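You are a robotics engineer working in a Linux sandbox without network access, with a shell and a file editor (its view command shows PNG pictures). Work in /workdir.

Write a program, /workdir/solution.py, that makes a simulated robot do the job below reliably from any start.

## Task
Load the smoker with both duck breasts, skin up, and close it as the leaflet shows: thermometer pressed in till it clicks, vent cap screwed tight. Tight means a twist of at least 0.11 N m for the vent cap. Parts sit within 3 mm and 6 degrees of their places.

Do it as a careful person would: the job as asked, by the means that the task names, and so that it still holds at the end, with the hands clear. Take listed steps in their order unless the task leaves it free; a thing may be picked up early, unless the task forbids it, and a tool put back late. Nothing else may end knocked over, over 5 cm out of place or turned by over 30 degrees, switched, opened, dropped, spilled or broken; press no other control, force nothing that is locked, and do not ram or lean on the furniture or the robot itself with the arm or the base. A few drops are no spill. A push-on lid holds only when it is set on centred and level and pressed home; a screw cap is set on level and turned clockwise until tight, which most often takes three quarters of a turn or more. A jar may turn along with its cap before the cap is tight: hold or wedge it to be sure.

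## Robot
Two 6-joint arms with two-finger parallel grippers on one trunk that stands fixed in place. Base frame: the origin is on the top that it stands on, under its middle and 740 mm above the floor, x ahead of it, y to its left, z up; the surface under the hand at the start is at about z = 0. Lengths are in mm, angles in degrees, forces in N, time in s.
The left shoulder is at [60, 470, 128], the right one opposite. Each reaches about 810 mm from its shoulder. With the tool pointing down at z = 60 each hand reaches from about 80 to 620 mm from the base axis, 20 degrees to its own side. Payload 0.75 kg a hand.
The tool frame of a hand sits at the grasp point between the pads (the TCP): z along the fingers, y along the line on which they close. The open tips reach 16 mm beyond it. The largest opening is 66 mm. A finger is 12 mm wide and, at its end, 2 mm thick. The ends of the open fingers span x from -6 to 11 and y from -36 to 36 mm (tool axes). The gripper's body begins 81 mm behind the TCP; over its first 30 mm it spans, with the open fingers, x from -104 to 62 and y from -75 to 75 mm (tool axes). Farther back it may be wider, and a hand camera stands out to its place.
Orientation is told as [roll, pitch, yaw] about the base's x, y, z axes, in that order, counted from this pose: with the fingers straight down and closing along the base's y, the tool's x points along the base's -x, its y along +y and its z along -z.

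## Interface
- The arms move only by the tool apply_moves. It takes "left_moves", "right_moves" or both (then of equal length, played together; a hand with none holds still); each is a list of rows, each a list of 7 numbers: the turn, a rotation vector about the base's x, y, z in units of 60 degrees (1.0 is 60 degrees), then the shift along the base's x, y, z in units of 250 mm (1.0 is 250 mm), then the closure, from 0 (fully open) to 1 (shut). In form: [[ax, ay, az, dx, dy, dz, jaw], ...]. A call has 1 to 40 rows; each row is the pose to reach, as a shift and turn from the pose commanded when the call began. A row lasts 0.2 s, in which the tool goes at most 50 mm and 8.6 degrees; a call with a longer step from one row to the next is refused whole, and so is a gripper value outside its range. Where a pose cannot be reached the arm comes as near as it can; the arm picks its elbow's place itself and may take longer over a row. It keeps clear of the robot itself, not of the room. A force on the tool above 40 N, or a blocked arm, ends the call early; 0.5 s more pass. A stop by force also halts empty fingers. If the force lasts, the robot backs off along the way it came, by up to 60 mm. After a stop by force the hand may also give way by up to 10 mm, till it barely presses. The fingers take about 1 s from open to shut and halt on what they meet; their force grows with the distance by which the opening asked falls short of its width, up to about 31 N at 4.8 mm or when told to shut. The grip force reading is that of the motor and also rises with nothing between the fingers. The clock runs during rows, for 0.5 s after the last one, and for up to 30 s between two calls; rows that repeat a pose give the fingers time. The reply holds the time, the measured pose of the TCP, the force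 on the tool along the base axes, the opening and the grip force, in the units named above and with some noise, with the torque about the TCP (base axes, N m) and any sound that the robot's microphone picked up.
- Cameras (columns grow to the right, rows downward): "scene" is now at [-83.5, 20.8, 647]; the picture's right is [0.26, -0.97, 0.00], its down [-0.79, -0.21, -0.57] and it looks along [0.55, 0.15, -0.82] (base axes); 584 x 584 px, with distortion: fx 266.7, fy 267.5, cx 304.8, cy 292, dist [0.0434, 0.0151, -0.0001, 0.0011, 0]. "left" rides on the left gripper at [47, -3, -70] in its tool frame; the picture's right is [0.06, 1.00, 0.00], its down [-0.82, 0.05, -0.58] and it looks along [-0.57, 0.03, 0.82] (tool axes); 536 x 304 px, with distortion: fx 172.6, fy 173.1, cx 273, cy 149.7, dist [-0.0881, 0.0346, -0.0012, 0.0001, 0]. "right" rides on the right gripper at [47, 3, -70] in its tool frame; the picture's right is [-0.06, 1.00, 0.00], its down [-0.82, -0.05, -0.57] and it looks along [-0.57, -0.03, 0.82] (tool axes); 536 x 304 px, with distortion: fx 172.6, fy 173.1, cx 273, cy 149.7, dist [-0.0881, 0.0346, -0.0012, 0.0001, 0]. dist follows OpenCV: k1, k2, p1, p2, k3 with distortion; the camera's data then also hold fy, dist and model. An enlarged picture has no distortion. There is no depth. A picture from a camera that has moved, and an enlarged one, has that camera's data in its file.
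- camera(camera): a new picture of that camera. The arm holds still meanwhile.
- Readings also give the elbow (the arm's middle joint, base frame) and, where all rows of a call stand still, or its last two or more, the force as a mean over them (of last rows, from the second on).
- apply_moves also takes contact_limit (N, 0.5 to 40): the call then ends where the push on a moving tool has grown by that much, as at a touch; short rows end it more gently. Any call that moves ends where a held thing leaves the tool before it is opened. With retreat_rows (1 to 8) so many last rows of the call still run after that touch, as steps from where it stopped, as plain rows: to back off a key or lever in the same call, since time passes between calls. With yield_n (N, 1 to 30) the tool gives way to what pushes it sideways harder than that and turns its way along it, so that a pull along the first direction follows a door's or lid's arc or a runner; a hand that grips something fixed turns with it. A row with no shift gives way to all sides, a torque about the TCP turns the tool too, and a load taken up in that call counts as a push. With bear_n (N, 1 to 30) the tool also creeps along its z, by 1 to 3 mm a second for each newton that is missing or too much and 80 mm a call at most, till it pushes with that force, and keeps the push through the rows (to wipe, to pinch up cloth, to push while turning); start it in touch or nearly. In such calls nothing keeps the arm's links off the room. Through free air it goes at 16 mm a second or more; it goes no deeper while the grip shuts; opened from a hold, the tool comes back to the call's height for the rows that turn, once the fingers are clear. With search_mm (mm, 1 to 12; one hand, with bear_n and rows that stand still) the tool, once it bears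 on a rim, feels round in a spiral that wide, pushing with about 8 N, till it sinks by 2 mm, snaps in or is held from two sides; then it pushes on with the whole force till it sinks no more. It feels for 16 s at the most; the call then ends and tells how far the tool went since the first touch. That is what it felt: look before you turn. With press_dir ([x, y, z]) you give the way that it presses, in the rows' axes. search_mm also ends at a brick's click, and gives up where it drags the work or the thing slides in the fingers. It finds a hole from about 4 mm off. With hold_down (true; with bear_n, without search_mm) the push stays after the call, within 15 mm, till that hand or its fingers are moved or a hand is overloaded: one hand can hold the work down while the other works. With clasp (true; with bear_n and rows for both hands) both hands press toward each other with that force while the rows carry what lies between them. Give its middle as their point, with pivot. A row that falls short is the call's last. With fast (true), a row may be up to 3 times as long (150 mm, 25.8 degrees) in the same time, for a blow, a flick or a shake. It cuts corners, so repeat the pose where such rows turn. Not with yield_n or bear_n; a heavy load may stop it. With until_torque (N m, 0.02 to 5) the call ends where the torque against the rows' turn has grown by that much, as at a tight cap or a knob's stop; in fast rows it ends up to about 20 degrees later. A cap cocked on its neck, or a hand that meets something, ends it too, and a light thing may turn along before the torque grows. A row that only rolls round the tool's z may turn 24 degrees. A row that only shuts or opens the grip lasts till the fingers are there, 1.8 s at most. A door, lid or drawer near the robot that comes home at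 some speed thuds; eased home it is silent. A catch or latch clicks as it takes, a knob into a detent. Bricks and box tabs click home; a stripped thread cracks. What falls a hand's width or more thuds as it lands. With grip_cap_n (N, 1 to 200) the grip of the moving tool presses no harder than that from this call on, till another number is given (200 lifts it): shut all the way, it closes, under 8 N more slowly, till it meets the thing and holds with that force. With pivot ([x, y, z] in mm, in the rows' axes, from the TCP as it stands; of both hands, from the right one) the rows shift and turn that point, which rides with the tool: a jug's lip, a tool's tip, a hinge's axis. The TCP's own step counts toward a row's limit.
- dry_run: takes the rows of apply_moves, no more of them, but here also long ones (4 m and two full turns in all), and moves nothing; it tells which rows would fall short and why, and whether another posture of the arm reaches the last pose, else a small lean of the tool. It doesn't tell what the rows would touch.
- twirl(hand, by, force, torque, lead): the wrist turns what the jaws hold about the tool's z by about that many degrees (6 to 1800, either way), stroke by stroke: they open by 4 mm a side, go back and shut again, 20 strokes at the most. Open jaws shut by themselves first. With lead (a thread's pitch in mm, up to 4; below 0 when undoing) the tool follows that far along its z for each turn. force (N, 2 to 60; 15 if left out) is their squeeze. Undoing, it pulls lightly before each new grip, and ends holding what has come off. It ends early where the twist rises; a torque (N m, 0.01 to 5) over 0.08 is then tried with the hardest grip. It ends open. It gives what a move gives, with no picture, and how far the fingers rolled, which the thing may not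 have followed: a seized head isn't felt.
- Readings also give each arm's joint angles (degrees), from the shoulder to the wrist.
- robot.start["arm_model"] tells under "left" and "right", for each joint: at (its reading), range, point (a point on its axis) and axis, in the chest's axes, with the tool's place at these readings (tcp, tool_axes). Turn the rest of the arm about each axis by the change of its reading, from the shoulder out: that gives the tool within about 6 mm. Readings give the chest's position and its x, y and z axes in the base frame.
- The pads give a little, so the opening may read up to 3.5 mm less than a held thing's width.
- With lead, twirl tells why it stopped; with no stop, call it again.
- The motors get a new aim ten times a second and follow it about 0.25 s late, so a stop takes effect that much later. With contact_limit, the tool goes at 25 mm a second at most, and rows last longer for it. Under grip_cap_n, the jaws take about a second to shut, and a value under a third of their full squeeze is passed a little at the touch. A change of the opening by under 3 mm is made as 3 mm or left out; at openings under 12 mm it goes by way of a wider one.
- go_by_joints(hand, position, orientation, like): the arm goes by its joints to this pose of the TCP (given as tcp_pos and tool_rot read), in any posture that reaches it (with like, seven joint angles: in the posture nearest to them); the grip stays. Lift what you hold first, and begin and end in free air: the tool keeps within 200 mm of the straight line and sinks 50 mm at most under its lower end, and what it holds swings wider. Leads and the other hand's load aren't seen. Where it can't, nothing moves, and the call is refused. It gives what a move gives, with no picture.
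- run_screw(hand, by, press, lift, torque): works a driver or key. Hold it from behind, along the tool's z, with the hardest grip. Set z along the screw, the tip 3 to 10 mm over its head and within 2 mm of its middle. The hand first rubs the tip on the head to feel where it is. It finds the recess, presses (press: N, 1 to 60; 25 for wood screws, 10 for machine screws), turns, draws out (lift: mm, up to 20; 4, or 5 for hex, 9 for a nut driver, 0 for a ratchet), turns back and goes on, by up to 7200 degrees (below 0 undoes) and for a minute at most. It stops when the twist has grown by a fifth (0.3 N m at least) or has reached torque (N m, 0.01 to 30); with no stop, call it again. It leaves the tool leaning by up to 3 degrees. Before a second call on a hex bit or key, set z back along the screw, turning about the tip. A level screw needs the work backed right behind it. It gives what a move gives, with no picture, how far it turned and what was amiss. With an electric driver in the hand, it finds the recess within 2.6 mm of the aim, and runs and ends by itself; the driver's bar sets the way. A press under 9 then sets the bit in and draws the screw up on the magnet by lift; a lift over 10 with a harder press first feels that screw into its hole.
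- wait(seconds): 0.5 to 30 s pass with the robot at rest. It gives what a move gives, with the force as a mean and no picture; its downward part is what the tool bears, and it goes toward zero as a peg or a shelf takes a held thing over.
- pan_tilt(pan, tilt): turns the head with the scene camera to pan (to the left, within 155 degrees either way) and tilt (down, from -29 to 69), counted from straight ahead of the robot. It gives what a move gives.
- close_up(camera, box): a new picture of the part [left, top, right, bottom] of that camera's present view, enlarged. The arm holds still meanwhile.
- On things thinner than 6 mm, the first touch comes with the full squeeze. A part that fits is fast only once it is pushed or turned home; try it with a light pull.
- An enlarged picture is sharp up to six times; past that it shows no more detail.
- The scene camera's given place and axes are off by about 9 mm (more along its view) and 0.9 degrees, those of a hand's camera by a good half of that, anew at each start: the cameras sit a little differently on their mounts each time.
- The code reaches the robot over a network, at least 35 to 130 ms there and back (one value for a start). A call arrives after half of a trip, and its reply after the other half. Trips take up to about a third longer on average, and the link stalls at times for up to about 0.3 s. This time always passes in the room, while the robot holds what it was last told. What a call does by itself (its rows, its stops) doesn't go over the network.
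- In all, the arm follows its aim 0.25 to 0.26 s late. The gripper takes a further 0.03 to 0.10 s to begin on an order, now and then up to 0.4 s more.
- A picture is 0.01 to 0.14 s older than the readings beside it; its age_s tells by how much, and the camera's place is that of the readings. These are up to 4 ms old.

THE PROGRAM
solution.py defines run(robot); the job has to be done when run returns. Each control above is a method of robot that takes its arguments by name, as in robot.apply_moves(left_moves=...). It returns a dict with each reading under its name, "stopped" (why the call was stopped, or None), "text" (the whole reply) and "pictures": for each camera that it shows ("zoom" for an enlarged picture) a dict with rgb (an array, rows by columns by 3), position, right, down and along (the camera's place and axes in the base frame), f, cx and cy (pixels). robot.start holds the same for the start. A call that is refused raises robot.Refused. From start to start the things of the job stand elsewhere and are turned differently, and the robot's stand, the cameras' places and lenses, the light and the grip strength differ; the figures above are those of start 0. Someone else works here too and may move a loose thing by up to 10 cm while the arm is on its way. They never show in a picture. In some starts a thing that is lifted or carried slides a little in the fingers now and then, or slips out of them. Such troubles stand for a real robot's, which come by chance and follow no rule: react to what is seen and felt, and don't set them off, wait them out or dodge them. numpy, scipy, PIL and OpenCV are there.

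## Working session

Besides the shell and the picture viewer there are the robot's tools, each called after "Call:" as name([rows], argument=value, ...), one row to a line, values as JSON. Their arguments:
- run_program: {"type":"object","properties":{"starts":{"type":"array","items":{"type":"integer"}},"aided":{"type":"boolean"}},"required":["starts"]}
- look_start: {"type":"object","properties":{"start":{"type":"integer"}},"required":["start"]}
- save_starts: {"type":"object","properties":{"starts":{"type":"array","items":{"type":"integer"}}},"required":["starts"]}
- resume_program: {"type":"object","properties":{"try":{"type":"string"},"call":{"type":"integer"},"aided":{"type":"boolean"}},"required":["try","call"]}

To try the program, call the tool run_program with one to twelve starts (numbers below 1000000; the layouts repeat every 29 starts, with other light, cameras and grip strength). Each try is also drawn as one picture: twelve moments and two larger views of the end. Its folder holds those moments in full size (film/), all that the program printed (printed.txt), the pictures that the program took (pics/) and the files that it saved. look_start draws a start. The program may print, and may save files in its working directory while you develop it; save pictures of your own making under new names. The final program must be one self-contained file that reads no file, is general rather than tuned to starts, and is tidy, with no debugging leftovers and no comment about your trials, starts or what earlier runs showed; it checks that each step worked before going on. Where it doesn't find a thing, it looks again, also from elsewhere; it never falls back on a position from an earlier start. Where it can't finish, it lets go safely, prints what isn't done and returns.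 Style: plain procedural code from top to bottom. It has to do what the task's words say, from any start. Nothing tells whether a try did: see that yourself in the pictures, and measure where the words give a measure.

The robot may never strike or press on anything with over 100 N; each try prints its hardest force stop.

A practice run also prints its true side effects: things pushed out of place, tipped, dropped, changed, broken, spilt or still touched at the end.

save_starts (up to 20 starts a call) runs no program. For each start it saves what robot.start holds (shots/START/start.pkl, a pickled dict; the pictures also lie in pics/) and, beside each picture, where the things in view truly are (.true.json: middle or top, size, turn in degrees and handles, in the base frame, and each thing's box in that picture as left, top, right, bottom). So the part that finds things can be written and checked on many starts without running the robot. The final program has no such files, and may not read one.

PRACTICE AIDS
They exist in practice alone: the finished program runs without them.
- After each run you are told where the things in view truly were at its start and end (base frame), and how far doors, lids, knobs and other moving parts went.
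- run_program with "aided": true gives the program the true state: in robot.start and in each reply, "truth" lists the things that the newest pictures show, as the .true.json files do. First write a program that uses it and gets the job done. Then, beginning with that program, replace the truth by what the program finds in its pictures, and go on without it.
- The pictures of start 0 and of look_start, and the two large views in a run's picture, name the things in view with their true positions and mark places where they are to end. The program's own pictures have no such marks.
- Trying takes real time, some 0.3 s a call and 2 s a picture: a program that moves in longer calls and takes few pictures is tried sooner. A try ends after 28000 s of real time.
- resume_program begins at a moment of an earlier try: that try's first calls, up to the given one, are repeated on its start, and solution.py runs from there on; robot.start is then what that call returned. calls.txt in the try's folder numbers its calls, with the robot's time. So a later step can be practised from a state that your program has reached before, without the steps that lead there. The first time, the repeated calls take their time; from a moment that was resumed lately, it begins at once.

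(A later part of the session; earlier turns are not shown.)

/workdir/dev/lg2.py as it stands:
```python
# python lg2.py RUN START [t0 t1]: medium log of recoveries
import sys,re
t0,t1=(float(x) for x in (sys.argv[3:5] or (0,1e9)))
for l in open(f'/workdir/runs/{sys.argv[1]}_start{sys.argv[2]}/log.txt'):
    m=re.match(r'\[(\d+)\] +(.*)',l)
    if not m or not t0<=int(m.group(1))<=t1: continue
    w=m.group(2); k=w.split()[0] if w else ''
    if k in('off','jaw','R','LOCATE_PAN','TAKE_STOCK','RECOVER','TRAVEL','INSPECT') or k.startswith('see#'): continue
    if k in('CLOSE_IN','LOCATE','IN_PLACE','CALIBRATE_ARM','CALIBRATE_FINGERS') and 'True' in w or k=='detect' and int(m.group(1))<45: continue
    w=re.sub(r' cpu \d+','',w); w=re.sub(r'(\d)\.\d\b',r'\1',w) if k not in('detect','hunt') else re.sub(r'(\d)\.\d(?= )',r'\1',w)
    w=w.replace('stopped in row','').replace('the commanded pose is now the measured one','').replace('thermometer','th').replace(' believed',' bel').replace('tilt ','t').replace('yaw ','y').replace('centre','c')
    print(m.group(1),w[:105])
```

Call:
run_program(starts=[1162,1186,1166,1164,1167,1177,1172,1179,1165,1169,1170,1175], aided=true)

```text
start 1162: the program ran to its end; ended at 719 s after 600 calls; force stops 0; side effects: none; picture: runs/039_start1162/film.png
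truly, at the start (base frame, mm): smoker pan middle [386.0, 74.0, 47.0], turned -90.0 degrees; steel cup middle [263.0, 285.0, 17.0], turned -90.0 degrees; oak chip puck middle [457.0, 293.0, 19.0], turned -101.0 degrees; drip tray middle [295.0, 460.0, 20.0], turned -90.0 degrees; wire rack middle [460.0, 460.0, 37.0], turned -90.0 degrees; duck breast middle [100.0, -114.0, 13.0], turned 0.0 degrees; duck breast middle [280.0, -305.0, 22.0], turned -93.0 degrees; smoker lid middle [493.0, -291.0, 29.0], turned 13.0 degrees; dial thermometer middle [296.0, -470.0, 27.0], turned -130.0 degrees; vent cap middle [134.0, -333.0, 9.0], turned 116.0 degrees; duck board middle [373.0, -260.0, 22.0], turned -90.0 degrees; rack board middle [373.0, 415.0, 5.0], turned -90.0 degrees; smoker leaflet middle [651.0, 86.0, 133.0], turned -90.0 degrees
truly, at the end (base frame, mm): smoker pan middle [385.0, 74.0, 47.0], turned -89.0 degrees; steel cup middle [263.0, 285.0, 17.0], turned -90.0 degrees; oak chip puck middle [457.0, 293.0, 19.0], turned -101.0 degrees; drip tray middle [295.0, 460.0, 20.0], turned -90.0 degrees; wire rack middle [460.0, 460.0, 37.0], turned -90.0 degrees; duck breast middle [100.0, -114.0, 13.0], turned 0.0 degrees; duck breast middle [280.0, -305.0, 22.0], turned -93.0 degrees; smoker lid middle [385.0, 75.0, 107.0], turned -90.0 degrees; dial thermometer middle [385.0, -23.0, 97.0], turned 37.0 degrees; vent cap middle [384.0, 163.0, 107.0], turned -161.0 degrees; blue tea towel middle [324.0, -539.0, 26.0], its own corners [[218.0, -469.0, 1.0], [353.0, -544.0, 1.0], [463.0, -526.0, 4.0], [235.0, -500.0, 35.0]], 15% lying open; rack board middle [373.0, 415.0, 5.0], turned -90.0 degrees; duck board middle [373.0, -260.0, 22.0], turned -90.0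 degrees
The smoker is loaded and closed.

start 1186: the program ran to its end; ended at 1979 s after 1859 calls; force stops 0; side effects: none; picture: runs/039_start1186/film.png
truly, at the start (base frame, mm): smoker pan middle [371.0, 27.0, 47.0], turned -7.0 degrees; steel cup middle [236.0, 219.0, 17.0], turned 19.0 degrees; oak chip puck middle [397.0, 225.0, 19.0], turned 175.0 degrees; drip tray middle [295.0, 410.0, 20.0], turned -90.0 degrees; wire rack middle [460.0, 410.0, 37.0], turned -90.0 degrees; duck breast middle [280.0, -265.0, 22.0], turned -85.0 degrees; duck breast middle [280.0, -355.0, 22.0], turned -93.0 degrees; smoker lid middle [443.0, -290.0, 29.0], turned -90.0 degrees; dial thermometer middle [292.0, -523.0, 27.0], turned 141.0 degrees; vent cap middle [168.0, -205.0, 9.0], turned 105.0 degrees; duck board middle [373.0, -310.0, 22.0], turned -90.0 degrees; smoker leaflet middle [644.0, 57.0, 133.0], turned -90.0 degrees; rack board middle [373.0, 365.0, 5.0], turned -90.0 degrees
truly, at the end (base frame, mm): smoker pan middle [370.0, 24.0, 47.0], turned -6.0 degrees; steel cup middle [236.0, 219.0, 17.0], turned 19.0 degrees; oak chip puck middle [397.0, 225.0, 19.0], turned 175.0 degrees; drip tray middle [295.0, 410.0, 20.0], turned -90.0 degrees; wire rack middle [460.0, 410.0, 37.0], turned -90.0 degrees; duck breast middle [280.0, -265.0, 22.0], turned -85.0 degrees; duck breast middle [280.0, -355.0, 22.0], turned -92.0 degrees; smoker lid middle [371.0, 24.0, 107.0], turned -6.0 degrees; dial thermometer middle [468.0, 14.0, 97.0], turned -51.0 degrees; vent cap middle [309.0, -396.0, 25.0], turned 39.0 degrees; blue tea towel middle [324.0, -590.0, 26.0], its own corners [[220.0, -520.0, 1.0], [353.0, -594.0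, 1.0], [463.0, -575.0, 4.0], [238.0, -545.0, 35.0]], 15% lying open; rack board middle [373.0, 365.0, 5.0], turned -90.0 degrees; duck board middle [373.0, -310.0, 22.0], turned -90.0 degrees
The smoker is loaded and closed.

start 1166: the program ran to its end; ended at 1541 s after 1030 calls; force stops 9, the hardest at 40 N; side effects: none; picture: runs/039_start1166/film.png
truly, at the start (base frame, mm): smoker pan middle [337.0, 217.0, 47.0], turned -145.0 degrees; steel cup middle [220.0, 425.0, 17.0], turned 9.0 degrees; oak chip puck middle [455.0, 449.0, 19.0], turned 50.0 degrees; drip tray middle [252.0, 629.0, 20.0], turned -60.0 degrees; wire rack middle [460.0, 610.0, 37.0], turned -90.0 degrees; duck breast middle [280.0, -65.0, 22.0], turned -85.0 degrees; duck breast middle [172.0, -174.0, 18.0], turned 101.0 degrees; smoker lid middle [443.0, -90.0, 29.0], turned -90.0 degrees; dial thermometer middle [349.0, -321.0, 25.0], turned 169.0 degrees; vent cap middle [73.0, -58.0, 9.0], turned 63.0 degrees; blue tea towel middle [324.0, -389.0, 27.0], its own corners [[218.0, -320.0, 1.0], [353.0, -393.0, 1.0], [464.0, -375.0, 4.0], [229.0, -360.0, 38.0]], 15% lying open; duck board middle [373.0, -110.0, 22.0], turned -90.0 degrees; rack board middle [373.0, 565.0, 5.0], turned -90.0 degrees
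truly, at the end (base frame, mm): smoker pan middle [335.0, 221.0, 47.0], turned -147.0 degrees; steel cup middle [220.0, 425.0, 17.0], turned 9.0 degrees; oak chip puck middle [376.0, 449.0, 19.0], turned 50.0 degrees; drip tray middle [252.0, 629.0, 20.0], turned -60.0 degrees; wire rack middle [460.0, 610.0, 37.0], turned -90.0 degrees; duck breast middle [280.0, -65.0, 22.0], turned -85.0 degrees; duck breast middle [172.0, -174.0, 18.0], turned 101.0 degrees; smoker lid middle [334.0, 221.0, 107.0], turned -147.0 degrees; dial thermometer middle [75.0, 348.0, 23.0], turned -73.0 degrees; vent cap middle [408.0, 270.0, 107.0], turned -177.0 degrees; blue tea towel middle [325.0, -389.0, 26.0], its own corners [[218.0, -319.0, 1.0], [353.0, -393.0, 1.0], [462.0, -376.0, 4.0], [232.0, -351.0, 34.0]], 15% lying open; rack board middle [373.0, 565.0, 5.0], turned -90.0 degrees
The smoker is loaded and closed.

start 1164: the program ran to its end; ended at 2157 s after 1580 calls; force stops 0; side effects: none; picture: runs/039_start1164/film.png
truly, at the start (base frame, mm): smoker pan middle [333.0, 65.0, 47.0], turned -155.0 degrees; steel cup middle [294.0, 300.0, 17.0], turned -90.0 degrees; oak chip puck middle [431.0, 294.0, 19.0], turned -98.0 degrees; drip tray middle [296.0, 476.0, 20.0], turned -93.0 degrees; wire rack middle [460.0, 460.0, 37.0], turned -90.0 degrees; duck breast middle [199.0, -296.0, 19.0], turned -73.0 degrees; duck breast middle [314.0, -337.0, 22.0], turned 6.0 degrees; smoker lid middle [443.0, -249.0, 29.0], turned -89.0 degrees; dial thermometer middle [233.0, -377.0, 22.0], turned -16.0 degrees; vent cap middle [260.0, -123.0, 18.0], turned -74.0 degrees; duck board middle [373.0, -270.0, 22.0], turned -89.0 degrees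; smoker leaflet middle [646.0, 106.0, 133.0], turned -90.0 degrees; rack board middle [373.0, 415.0, 5.0], turned -90.0 degrees; blue tea towel middle [324.0, -539.0, 27.0], its own corners [[218.0, -470.0, 1.0], [353.0, -543.0, 1.0], [464.0, -525.0, 4.0], [229.0, -510.0, 38.0]], 15% lying open
truly, at the end (base frame, mm): smoker pan middle [333.0, 69.0, 47.0], turned -155.0 degrees; steel cup middle [294.0, 300.0, 17.0], turned -90.0 degrees; oak chip puck middle [431.0, 294.0, 19.0], turned -98.0 degrees; drip tray middle [296.0, 476.0, 20.0], turned -93.0 degrees; wire rack middle [460.0, 460.0, 37.0], turned -90.0 degrees; duck breast middle [199.0, -296.0, 19.0], turned -73.0 degrees; duck breast middle [314.0, -337.0, 22.0], turned 6.0 degrees; smoker lid middle [331.0, 70.0, 107.0], turned 25.0 degrees; dial thermometer middle [376.0, -27.0, 13.0], turned -60.0 degrees; vent cap middle [174.0, -544.0, 9.0], turned -175.0 degrees; blue tea towel middle [321.0, -548.0, 23.0], its own corners [[211.0, -493.0, 1.0], [353.0, -543.0, 1.0], [460.0, -522.0, 4.0], [222.0, -531.0, 18.0]], 16% lying open; rack board middle [373.0, 415.0, 5.0], turned -90.0 degrees; duck board middle [373.0, -270.0, 22.0], turned -89.0 degrees
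The smoker is loaded and closed.

start 1167: the program ran to its end; ended at 1513 s after 1313 calls; force stops 0; side effects: none; picture: runs/039_start1167/film.png
truly, at the start (base frame, mm): smoker pan middle [352.0, 121.0, 47.0], turned -156.0 degrees; steel cup middle [227.0, 335.0, 17.0], turned 62.0 degrees; oak chip puck middle [414.0, 305.0, 19.0], turned -158.0 degrees; drip tray middle [295.0, 510.0, 20.0], turned -90.0 degrees; wire rack middle [460.0, 510.0, 37.0], turned -90.0 degrees; duck breast middle [146.0, -105.0, 13.0], turned -169.0 degrees; duck breast middle [133.0, -290.0, 13.0], turned -24.0 degrees; smoker lid middle [523.0, -221.0, 29.0], turned 8.0 degrees; dial thermometer middle [349.0, -216.0, 22.0], turned -44.0 degrees; vent cap middle [325.0, -151.0, 18.0], turned -158.0 degrees; rack board middle [373.0, 465.0, 5.0], turned -90.0 degrees; duck board middle [373.0, -210.0, 22.0], turned -90.0 degrees; smoker leaflet middle [648.0, 131.0, 133.0], turned -90.0 degrees
truly, at the end (base frame, mm): smoker pan middle [352.0, 121.0, 47.0], turned -156.0 degrees; steel cup middle [227.0, 335.0, 17.0], turned 62.0 degrees; oak chip puck middle [414.0, 305.0, 19.0], turned -158.0 degrees; drip tray middle [295.0, 510.0, 20.0], turned -90.0 degrees; wire rack middle [460.0, 510.0, 37.0], turned -90.0 degrees; duck breast middle [146.0, -105.0, 13.0], turned -169.0 degrees; duck breast middle [133.0, -290.0, 13.0], turned -24.0 degrees; smoker lid middle [353.0, 123.0, 107.0], turned 24.0 degrees; dial thermometer middle [442.0, 163.0, 97.0], turned -160.0 degrees; vent cap middle [117.0, 32.0, 9.0], turned -168.0 degrees; blue tea towel middle [324.0, -489.0, 27.0], its own corners [[218.0, -419.0, 1.0], [353.0, -493.0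, 1.0], [464.0, -475.0, 4.0], [230.0, -460.0, 38.0]], 15% lying open; rack board middle [373.0, 465.0, 5.0], turned -90.0 degrees; duck board middle [373.0, -210.0, 22.0], turned -90.0 degrees
The smoker is loaded and closed.

start 1177: the program ran to its end; ended at 751 s after 587 calls; force stops 0; side effects: none; picture: runs/039_start1177/film.png
truly, at the start (base frame, mm): smoker pan middle [372.0, 65.0, 47.0], turned -15.0 degrees; steel cup middle [263.0, 235.0, 17.0], turned -90.0 degrees; oak chip puck middle [341.0, 224.0, 19.0], turned -164.0 degrees; drip tray middle [295.0, 410.0, 20.0], turned -90.0 degrees; wire rack middle [460.0, 410.0, 37.0], turned -90.0 degrees; duck breast middle [280.0, -265.0, 22.0], turned -85.0 degrees; duck breast middle [280.0, -355.0, 22.0], turned -93.0 degrees; smoker lid middle [523.0, -329.0, 29.0], turned -12.0 degrees; dial thermometer middle [263.0, -430.0, 35.0], turned -90.0 degrees; vent cap middle [219.0, -167.0, 15.0], turned 30.0 degrees; rack board middle [373.0, 365.0, 5.0], turned -90.0 degrees; smoker leaflet middle [643.0, 20.0, 133.0], turned -90.0 degrees; duck board middle [373.0, -310.0, 22.0], turned -90.0 degrees
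truly, at the end (base frame, mm): smoker pan middle [372.0, 66.0, 47.0], turned -16.0 degrees; steel cup middle [263.0, 235.0, 17.0], turned -90.0 degrees; oak chip puck middle [341.0, 224.0, 19.0], turned -164.0 degrees; drip tray middle [295.0, 410.0, 20.0], turned -90.0 degrees; wire rack middle [460.0, 410.0, 37.0], turned -90.0 degrees; duck breast middle [280.0, -265.0, 22.0], turned -85.0 degrees; duck breast middle [280.0, -355.0, 22.0], turned -93.0 degrees; smoker lid middle [371.0, 66.0, 107.0], turned -16.0 degrees; dial thermometer middle [466.0, 39.0, 97.0], turned -159.0 degrees; vent cap middle [287.0, 90.0, 107.0], turned 164.0 degrees; blue tea towel middle [324.0, -589.0, 27.0], its own corners [[218.0, -519.0, 1.0], [353.0, -593.0, 1.0], [464.0, -575.0, 4.0], [230.0, -560.0, 38.0]], 15% lying open; rack board middle [373.0, 365.0, 5.0], turned -90.0 degrees; duck board middle [373.0, -310.0, 22.0], turned -90.0 degrees
The smoker is loaded and closed.

start 1172: the program ran to its end; ended at 684 s after 597 calls; force stops 0; side effects: none; picture: runs/039_start1172/film.png
truly, at the start (base frame, mm): smoker pan middle [351.0, 14.0, 47.0], turned -19.0 degrees; steel cup middle [236.0, 225.0, 17.0], turned -103.0 degrees; oak chip puck middle [404.0, 232.0, 19.0], turned -96.0 degrees; drip tray middle [288.0, 395.0, 20.0], turned -89.0 degrees; wire rack middle [453.0, 399.0, 37.0], turned -89.0 degrees; duck breast middle [280.0, -265.0, 22.0], turned -85.0 degrees; duck breast middle [280.0, -355.0, 22.0], turned -93.0 degrees; smoker lid middle [443.0, -290.0, 29.0], turned -90.0 degrees; dial thermometer middle [263.0, -430.0, 35.0], turned -90.0 degrees; vent cap middle [125.0, -333.0, 9.0], turned -83.0 degrees;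 duck board middle [373.0, -310.0, 22.0], turned -90.0 degrees; rack board middle [367.0, 352.0, 5.0], turned -89.0 degrees; smoker leaflet middle [643.0, 20.0, 133.0], turned -90.0 degrees
truly, at the end (base frame, mm): smoker pan middle [350.0, 14.0, 47.0], turned -19.0 degrees; steel cup middle [236.0, 225.0, 17.0], turned -103.0 degrees; oak chip puck middle [404.0, 232.0, 19.0], turned -96.0 degrees; drip tray middle [288.0, 395.0, 20.0], turned -89.0 degrees; wire rack middle [453.0, 399.0, 37.0], turned -89.0 degrees; duck breast middle [280.0, -265.0, 22.0], turned -85.0 degrees; duck breast middle [280.0, -355.0, 22.0], turned -93.0 degrees; smoker lid middle [351.0, 14.0, 107.0], turned -19.0 degrees; dial thermometer middle [443.0, -18.0, 97.0], turned 90.0 degrees; vent cap middle [268.0, 43.0, 107.0], turned 17.0 degrees; blue tea towel middle [324.0, -589.0, 27.0], its own corners [[218.0, -520.0, 1.0], [353.0, -593.0, 1.0], [464.0, -575.0, 4.0], [229.0, -560.0, 38.0]], 15% lying open; rack board middle [367.0, 352.0, 5.0], turned -89.0 degrees; duck board middle [373.0, -310.0, 22.0], turned -90.0 degrees
The smoker is loaded and closed.

start 1179: the program ran to its end; ended at 624 s after 624 calls; force stops 0; side effects: none; picture: runs/039_start1179/film.png
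truly, at the start (base frame, mm): smoker pan middle [308.0, 20.0, 47.0], turned -90.0 degrees; steel cup middle [219.0, 259.0, 17.0], turned 131.0 degrees; oak chip puck middle [332.0, 210.0, 19.0], turned -97.0 degrees; drip tray middle [285.0, 428.0, 20.0], turned -90.0 degrees; wire rack middle [451.0, 413.0, 37.0], turned -89.0 degrees; duck breast middle [209.0, -202.0, 20.0], turned 7.0 degrees; duck breast middle [280.0, -355.0, 22.0], turned -93.0 degrees; smoker lid middle [490.0, -325.0, 29.0], turned 175.0 degrees; dial thermometer middle [263.0, -430.0, 35.0], turned -90.0 degrees; vent cap middle [282.0, -173.0, 18.0], turned 92.0 degrees; duck board middle [373.0, -310.0, 22.0], turned -90.0 degrees; smoker leaflet middle [646.0, 37.0, 133.0], turned -89.0 degrees; rack board middle [364.0, 367.0, 5.0], turned -89.0 degrees
truly, at the end (base frame, mm): smoker pan middle [308.0, 20.0, 47.0], turned -90.0 degrees; steel cup middle [219.0, 259.0, 17.0], turned 131.0 degrees; oak chip puck middle [332.0, 211.0, 19.0], turned -97.0 degrees; drip tray middle [307.0, 20.0, 41.0], turned -90.0 degrees; wire rack middle [307.0, 21.0, 62.0], turned -90.0 degrees; duck breast middle [307.0, 70.0, 75.0], turned -89.0 degrees; duck breast middle [307.0, -30.0, 75.0], turned -89.0 degrees; smoker lid middle [490.0, -325.0, 29.0], turned 175.0 degrees; dial thermometer middle [263.0, -430.0, 35.0], turned -90.0 degrees; vent cap middle [282.0, -173.0, 18.0], turned 92.0 degrees; blue tea towel middle [324.0, -589.0, 27.0], its own corners [[218.0, -519.0, 1.0], [353.0, -593.0, 1.0], [464.0, -575.0, 4.0], [230.0, -560.0, 38.0]], 15% lying open; rack board middle [364.0, 367.0, 5.0], turned -89.0 degrees; duck board middle [373.0, -310.0, 22.0], turned -90.0 degrees
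The smoker is loaded and closed.

start 1165: the program ran to its end; ended at 666 s after 554 calls; force stops 0; side effects: none; picture: runs/039_start1165/film.png
truly, at the start (base frame, mm): smoker pan middle [324.0, -90.0, 47.0], turned -1.0 degrees; steel cup middle [386.0, 205.0, 17.0], turned -172.0 degrees; oak chip puck middle [181.0, 180.0, 19.0], turned 92.0 degrees; drip tray middle [245.0, 360.0, 20.0], turned -90.0 degrees; wire rack middle [410.0, 360.0, 37.0], turned -90.0 degrees; duck breast middle [151.0, -226.0, 20.0], turned 85.0 degrees; duck breast middle [265.0, -447.0, 22.0], turned -1.0 degrees; smoker lid middle [451.0, -389.0, 29.0], turned -102.0 degrees; dial thermometer middle [280.0, -314.0, 22.0], turned 96.0 degrees; vent cap middle [20.0, -275.0, 9.0], turned 73.0 degrees; smoker leaflet middle [593.0, -24.0, 133.0], turned -91.0 degrees; rack board middle [323.0, 315.0, 5.0], turned -90.0 degrees; duck board middle [323.0, -360.0, 22.0], turned -90.0 degrees
truly, at the end (base frame, mm): smoker pan middle [324.0, -90.0, 47.0], turned -1.0 degrees; steel cup middle [386.0, 205.0, 17.0], turned -172.0 degrees; oak chip puck middle [180.0, 182.0, 19.0], turned 92.0 degrees; drip tray middle [326.0, -90.0, 41.0], turned -1.0 degrees; wire rack middle [323.0, -91.0, 62.0], turned 179.0 degrees; duck breast middle [374.0, -92.0, 75.0], turned -1.0 degrees; duck breast middle [274.0, -89.0, 75.0], turned 0.0 degrees; smoker lid middle [451.0, -389.0, 29.0], turned -102.0 degrees; dial thermometer middle [251.0, -315.0, 22.0], turned -63.0 degrees; vent cap middle [20.0, -275.0, 9.0], turned 73.0 degrees; duck board middle [323.0, -360.0, 22.0], turned -90.0 degrees; blue tea towel middle [274.0, -639.0, 27.0], its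 own corners [[168.0, -569.0, 1.0], [303.0, -643.0, 1.0], [414.0, -625.0, 4.0], [180.0, -610.0, 38.0]], 15% lying open; rack board middle [323.0, 315.0, 5.0], turned -90.0 degrees
The smoker is loaded and closed.

start 1169: the program ran to its end; ended at 550 s after 537 calls; force stops 0; side effects: none; picture: runs/039_start1169/film.png
truly, at the start (base frame, mm): smoker pan middle [317.0, 215.0, 47.0], turned -89.0 degrees; steel cup middle [281.0, 417.0, 17.0], turned -108.0 degrees; oak chip puck middle [376.0, 437.0, 19.0], turned -89.0 degrees; drip tray middle [237.0, 628.0, 20.0], turned 88.0 degrees; wire rack middle [442.0, 623.0, 37.0], turned -88.0 degrees; duck breast middle [245.0, -62.0, 22.0], turned 82.0 degrees; duck breast middle [279.0, -155.0, 22.0], turned -91.0 degrees; smoker lid middle [439.0, -83.0, 29.0], turned -88.0 degrees; dial thermometer middle [265.0, -231.0, 35.0], turned -88.0 degrees; vent cap middle [217.0, 12.0, 18.0], turned 33.0 degrees; blue tea towel middle [324.0, -389.0, 27.0], its own corners [[218.0, -320.0, 1.0], [353.0, -393.0, 1.0], [464.0, -375.0, 4.0], [229.0, -360.0, 38.0]], 15% lying open; rack board middle [357.0, 574.0, 5.0], turned -88.0 degrees; duck board middle [370.0, -106.0, 22.0], turned -88.0 degrees; smoker leaflet middle [648.0, 266.0, 133.0], turned -91.0 degrees
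truly, at the end (base frame, mm): smoker pan middle [317.0, 215.0, 47.0], turned -89.0 degrees; steel cup middle [281.0, 417.0, 17.0], turned -108.0 degrees; oak chip puck middle [376.0, 437.0, 19.0], turned -89.0 degrees; drip tray middle [316.0, 214.0, 41.0], turned 91.0 degrees; wire rack middle [316.0, 215.0, 62.0], turned -89.0 degrees; duck breast middle [314.0, 166.0, 75.0], turned 91.0 degrees; duck breast middle [314.0, 264.0, 75.0], turned 91.0 degrees; smoker lid middle [439.0, -83.0, 29.0], turned -88.0 degrees; dial thermometer middle [265.0, -231.0, 35.0], turned -88.0 degrees; vent cap middle [217.0, 12.0, 18.0], turned 33.0 degrees; blue tea towel middle [324.0, -389.0, 27.0], its own corners [[218.0, -320.0, 1.0], [353.0, -393.0, 1.0], [464.0, -375.0, 4.0], [229.0, -360.0, 38.0]], 15% lying open; rack board middle [357.0, 574.0, 5.0], turned -88.0 degrees
The smoker is loaded and closed.

start 1170: the program ran to its end; ended at 391 s after 354 calls; force stops 0; side effects: none; picture: runs/039_start1170/film.png
truly, at the start (base frame, mm): smoker pan middle [315.0, -21.0, 47.0], turned 168.0 degrees; steel cup middle [253.0, 178.0, 13.0], turned -173.0 degrees; oak chip puck middle [423.0, 189.0, 15.0], turned 125.0 degrees; drip tray middle [293.0, 410.0, 20.0], turned -90.0 degrees; wire rack middle [458.0, 411.0, 37.0], turned -90.0 degrees; duck breast middle [268.0, -267.0, 22.0], turned -82.0 degrees; duck breast middle [272.0, -357.0, 22.0], turned -90.0 degrees; smoker lid middle [432.0, -283.0, 29.0], turned -87.0 degrees; dial thermometer middle [260.0, -433.0, 35.0], turned -87.0 degrees; vent cap middle [271.0, -204.0, 18.0], turned 104.0 degrees; duck board middle [363.0, -307.0, 22.0], turned -87.0 degrees; smoker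 leaflet middle [643.0, 20.0, 133.0], turned -90.0 degrees; rack board middle [371.0, 366.0, 5.0], turned -90.0 degrees
truly, at the end (base frame, mm): smoker pan middle [315.0, -21.0, 47.0], turned 168.0 degrees; steel cup middle [315.0, -20.0, 12.0], turned -165.0 degrees; oak chip puck middle [315.0, -20.0, 19.0], turned 158.0 degrees; drip tray middle [293.0, 410.0, 20.0], turned -90.0 degrees; wire rack middle [458.0, 411.0, 37.0], turned -90.0 degrees; duck breast middle [268.0, -267.0, 22.0], turned -82.0 degrees; duck breast middle [272.0, -357.0, 22.0], turned -90.0 degrees; smoker lid middle [432.0, -283.0, 29.0], turned -87.0 degrees; dial thermometer middle [260.0, -433.0, 35.0], turned -87.0 degrees; vent cap middle [271.0, -204.0, 18.0], turned 104.0 degrees; blue tea towel middle [324.0, -589.0, 27.0], its own corners [[218.0, -519.0, 1.0], [353.0, -593.0, 1.0], [464.0, -575.0, 4.0], [230.0, -560.0, 38.0]], 15% lying open; rack board middle [371.0, 366.0, 5.0], turned -90.0 degrees; duck board middle [363.0, -307.0, 22.0], turned -87.0 degrees
The smoker is loaded and closed.

start 1175: the program ran to its end; ended at 610 s after 563 calls; force stops 0; side effects: none; picture: runs/039_start1175/film.png
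truly, at the start (base frame, mm): smoker pan middle [308.0, 220.0, 47.0], turned -90.0 degrees; steel cup middle [455.0, 352.0, 8.0], turned -38.0 degrees; oak chip puck middle [294.0, 429.0, 19.0], turned -96.0 degrees; drip tray middle [240.0, 614.0, 20.0], turned 100.0 degrees; wire rack middle [445.0, 599.0, 37.0], turned -99.0 degrees; duck breast middle [254.0, -65.0, 22.0], turned -80.0 degrees; duck breast middle [263.0, -155.0, 22.0], turned -88.0 degrees; smoker lid middle [419.0, -75.0, 29.0], turned -85.0 degrees; dial thermometer middle [253.0, -231.0, 35.0], turned -85.0 degrees; vent cap middle [295.0, 6.0, 18.0], turned 82.0 degrees; blue tea towel middle [324.0, -389.0, 27.0], its own corners [[218.0, -320.0, 1.0], [353.0, -393.0, 1.0], [464.0, -375.0, 4.0], [229.0, -360.0, 38.0]], 15% lying open; duck board middle [351.0, -101.0, 22.0], turned -85.0 degrees; rack board middle [352.0, 568.0, 5.0], turned -99.0 degrees; smoker leaflet middle [643.0, 220.0, 133.0], turned -90.0 degrees
truly, at the end (base frame, mm): smoker pan middle [306.0, 219.0, 47.0], turned -89.0 degrees; steel cup middle [305.0, 218.0, 12.0], turned 57.0 degrees; oak chip puck middle [306.0, 219.0, 19.0], turned -152.0 degrees; drip tray middle [240.0, 614.0, 20.0], turned 100.0 degrees; wire rack middle [445.0, 599.0, 37.0], turned -99.0 degrees; duck breast middle [254.0, -65.0, 22.0], turned -80.0 degrees; duck breast middle [263.0, -155.0, 22.0], turned -88.0 degrees; smoker lid middle [419.0, -75.0, 29.0], turned -85.0 degrees; dial thermometer middle [253.0, -231.0, 35.0], turned -85.0 degrees; vent cap middle [295.0, 6.0, 18.0], turned 82.0 degrees; blue tea towel middle [324.0, -389.0, 27.0], its own corners [[218.0, -320.0, 1.0], [353.0, -393.0, 1.0], [464.0, -375.0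, 4.0], [229.0, -360.0, 38.0]], 15% lying open; rack board middle [352.0, 568.0, 5.0], turned -99.0 degrees
The smoker is loaded and closed.
```

```bash
cd /workdir/dev; python lg2.py 039 1167 2>/dev/null | grep -v "detect\|hunt" | awk '/cap/||/STOP/' | cut -c1-100 | head -60
```

```text
196 STOP FORCED left the tool th 221 -56 76
248 STOP FORCED left the tool th 308 -85 120
388 PLAN cap right seat lean 16 -88 0 15 0 span 368
399 TAKE cap right True
399 PLAN cap right seat lean 16 -88 0 15 0 span 377
401 STOP FORCED left the tool cap 321 -152 160
404 PUT cap False
411 TRUE cap -135 -216 9 y-177 t0 c 316 -132 18 | bel -133 -220 1 t1
426 PLAN cap right seat lean 16 -88 0 15 0 span 378
442 TAKE cap right True
442 PLAN cap right seat lean 16 -88 0 15 0 span 385
445 STOP FORCED left the tool cap 298 -82 160
448 PUT cap False
472 PLAN cap right seat lean 16 -88 0 15 -30 span 457
491 TAKE cap right True
491 PLAN cap right seat lean 17 -88 0 15 -30 span 462
579 PUT cap False
586 TRUE cap -293 -446 194 y0 t180 c 265 -406 186 | bel -295 -444 175 t1
586 PLAN cap right seat lean 30 -88 0 15 0 span 298
686 PUT cap False
693 TRUE cap -296 -448 194 y0 t180 c 263 -409 186 | bel -298 -446 178 t1
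693 PLAN cap right seat lean 31 -88 0 15 -45 span 327
779 PUT cap False
787 TRUE cap -292 -447 195 y0 t180 c 267 -407 187 | bel -293 -445 178 t0
787 PLAN cap right seat lean 44 -88 0 15 -15 span 249
869 PUT cap False
876 TRUE cap -294 -447 191 y45 t180 c 265 -407 183 | bel -296 -442 176 t1
876 PLAN cap right seat lean 51 -88 0 15 -60 span 285
970 PUT cap False
980 TRUE cap -274 -475 190 y94 t179 c 295 -425 182 | bel -275 -473 173 t1
980 PLAN cap right seat lean 51 -88 0 15 15 span 228
1045 PUT cap False
1052 TRUE cap -297 -445 188 y-27 t179 c 262 -407 180 | bel -300 -442 174 t1
1052 PLAN cap right seat lean 47 -88 0 15 -90 span 340
1169 PUT cap False
1176 TRUE cap -236 -446 194 y90 t180 c 318 -383 186 | bel -237 -446 177 t0
1176 PLAN cap right seat lean 48 -88 0 15 45 span 240
1272 PUT cap False
1282 TRUE cap -299 -446 190 y-37 t179 c 260 -409 182 | bel -304 -443 176 t0
1282 PLAN cap right seat lean 46 -88 0 15 -15 span 378
1379 PUT cap False
1386 TRUE cap -294 -447 194 y0 t180 c 265 -407 186 | bel -297 -442 179 t1
1386 PLAN cap right seat lean 52 -88 0 15 -60 span 281
1480 PUT cap False
1490 TRUE cap -269 -480 194 y73 t179 c 301 -428 186 | bel -271 -477 177 t1
1490 INSTALL cap False
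1490 PLAN cap right table lean 55 110 30 2 45 span 225
1506 SET_DOWN cap True
1506 LAY_ASIDE cap True
```

```bash
cd /workdir/dev; python lg2.py 039 1186 2>/dev/null | grep -v "detect\|hunt" | awk '/cap/||/STOP/' | cut -c1-100 | head -60
```

```text
167 STOP FORCED left the tool th 264 -39 251
223 STOP FORCED left the tool th 101 -154 137
353 PLAN cap right seat lean 8 -88 0 15 15 span 276
364 TAKE cap right True
364 PLAN cap right seat lean 9 -88 0 15 15 span 287
366 STOP FORCED left the tool cap 167 -200 137
368 PUT cap False
390 PLAN cap right seat lean 8 -88 0 15 15 span 367
404 TAKE cap right True
404 PLAN cap right seat lean 8 -88 0 15 15 span 375
406 STOP FORCED left the tool cap 225 -126 138
409 PUT cap False
435 PLAN cap right seat lean 8 -88 0 15 15 span 366
451 TAKE cap right True
451 PLAN cap right seat lean 8 -88 0 15 15 span 375
546 PUT cap False
552 TRUE cap -56 -454 213 y173 t179 c 260 -417 205 | bel -51 -453 195 t0
552 PLAN cap right seat lean 12 -88 0 15 45 span 321
650 PUT cap False
658 TRUE cap -54 -454 215 y135 t177 c 262 -417 207 | bel -49 -454 196 t3
658 PLAN cap right seat lean 12 -88 0 15 -15 span 331
760 PUT cap False
767 TRUE cap -57 -454 213 y0 t179 c 259 -417 205 | bel -50 -453 195 t1
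767 PLAN cap right seat lean 12 -88 0 15 75 span 312
774 PUT cap False
782 TRUE cap -53 -453 215 y90 t177 c 263 -417 207 | bel -49 -454 197 t2
782 PLAN cap right seat lean 10 -88 0 15 105 span 341
994 PUT cap False
1002 TRUE cap -54 -451 216 y88 t177 c 262 -415 208 | bel -50 -453 199 t3
1002 PLAN cap right seat lean 12 -88 0 15 -45 span 344
1166 PUT cap False
1176 TRUE cap -65 -448 217 y-90 t179 c 257 -416 209 | bel -65 -446 199 t1
1176 PLAN cap right seat lean 12 -88 0 15 135 span 318
1367 PUT cap False
1386 TRUE cap -60 -447 221 y90 t176 c 263 -416 213 | bel -62 -448 202 t4
1386 PLAN cap right seat lean 11 -88 0 15 -75 span 353
1555 PUT cap False
1566 TRUE cap -64 -444 219 y-90 t179 c 258 -412 211 | bel -66 -443 201 t1
1566 PLAN cap right seat lean 12 -88 0 15 15 span 329
1690 PUT cap False
1696 TRUE cap -64 -450 219 y180 t180 c 259 -418 211 | bel -66 -447 201 t0
1696 PLAN cap right seat lean 12 -88 0 15 45 span 318
1815 PUT cap False
1822 TRUE cap -62 -453 217 y135 t178 c 261 -420 209 | bel -64 -449 198 t2
1822 INSTALL cap False
1822 PLAN cap none
1822 PLAN cap none
1858 TRUE cap -60 -449 218 y135 t178 c 263 -417 210 | bel -62 -446 199 t2
1858 PLAN cap none
1858 PLAN cap none
1894 TRUE cap -62 -451 219 y135 t178 c 261 -418 211 | bel -64 -448 201 t2
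1894 PLAN cap none
1894 PLAN cap none
1931 TRUE cap -62 -451 219 y135 t178 c 261 -418 211 | bel -64 -448 201 t2
1931 PLAN cap none
1931 PLAN cap none
1967 TRUE cap -61 -450 219 y135 t178 c 262 -418 211 | bel -63 -447 201 t2
1967 LAY_ASIDE cap False
```

```bash
cd /workdir/dev; cat ../solution.py | head; wc -l src/*.py
```

```text
import sys; sys.path.insert(0,'/workdir/dev')
from exp13 import run
   100 src/10_base.py
   179 src/20_shapes.py
   154 src/30_belief.py
   235 src/40_fit.py
   294 src/45_find.py
   151 src/50_move.py
   297 src/60_plan.py
   185 src/65_search.py
   250 src/70_act.py
    93 src/80_close.py
   135 src/90_run.py
  2073 total
```

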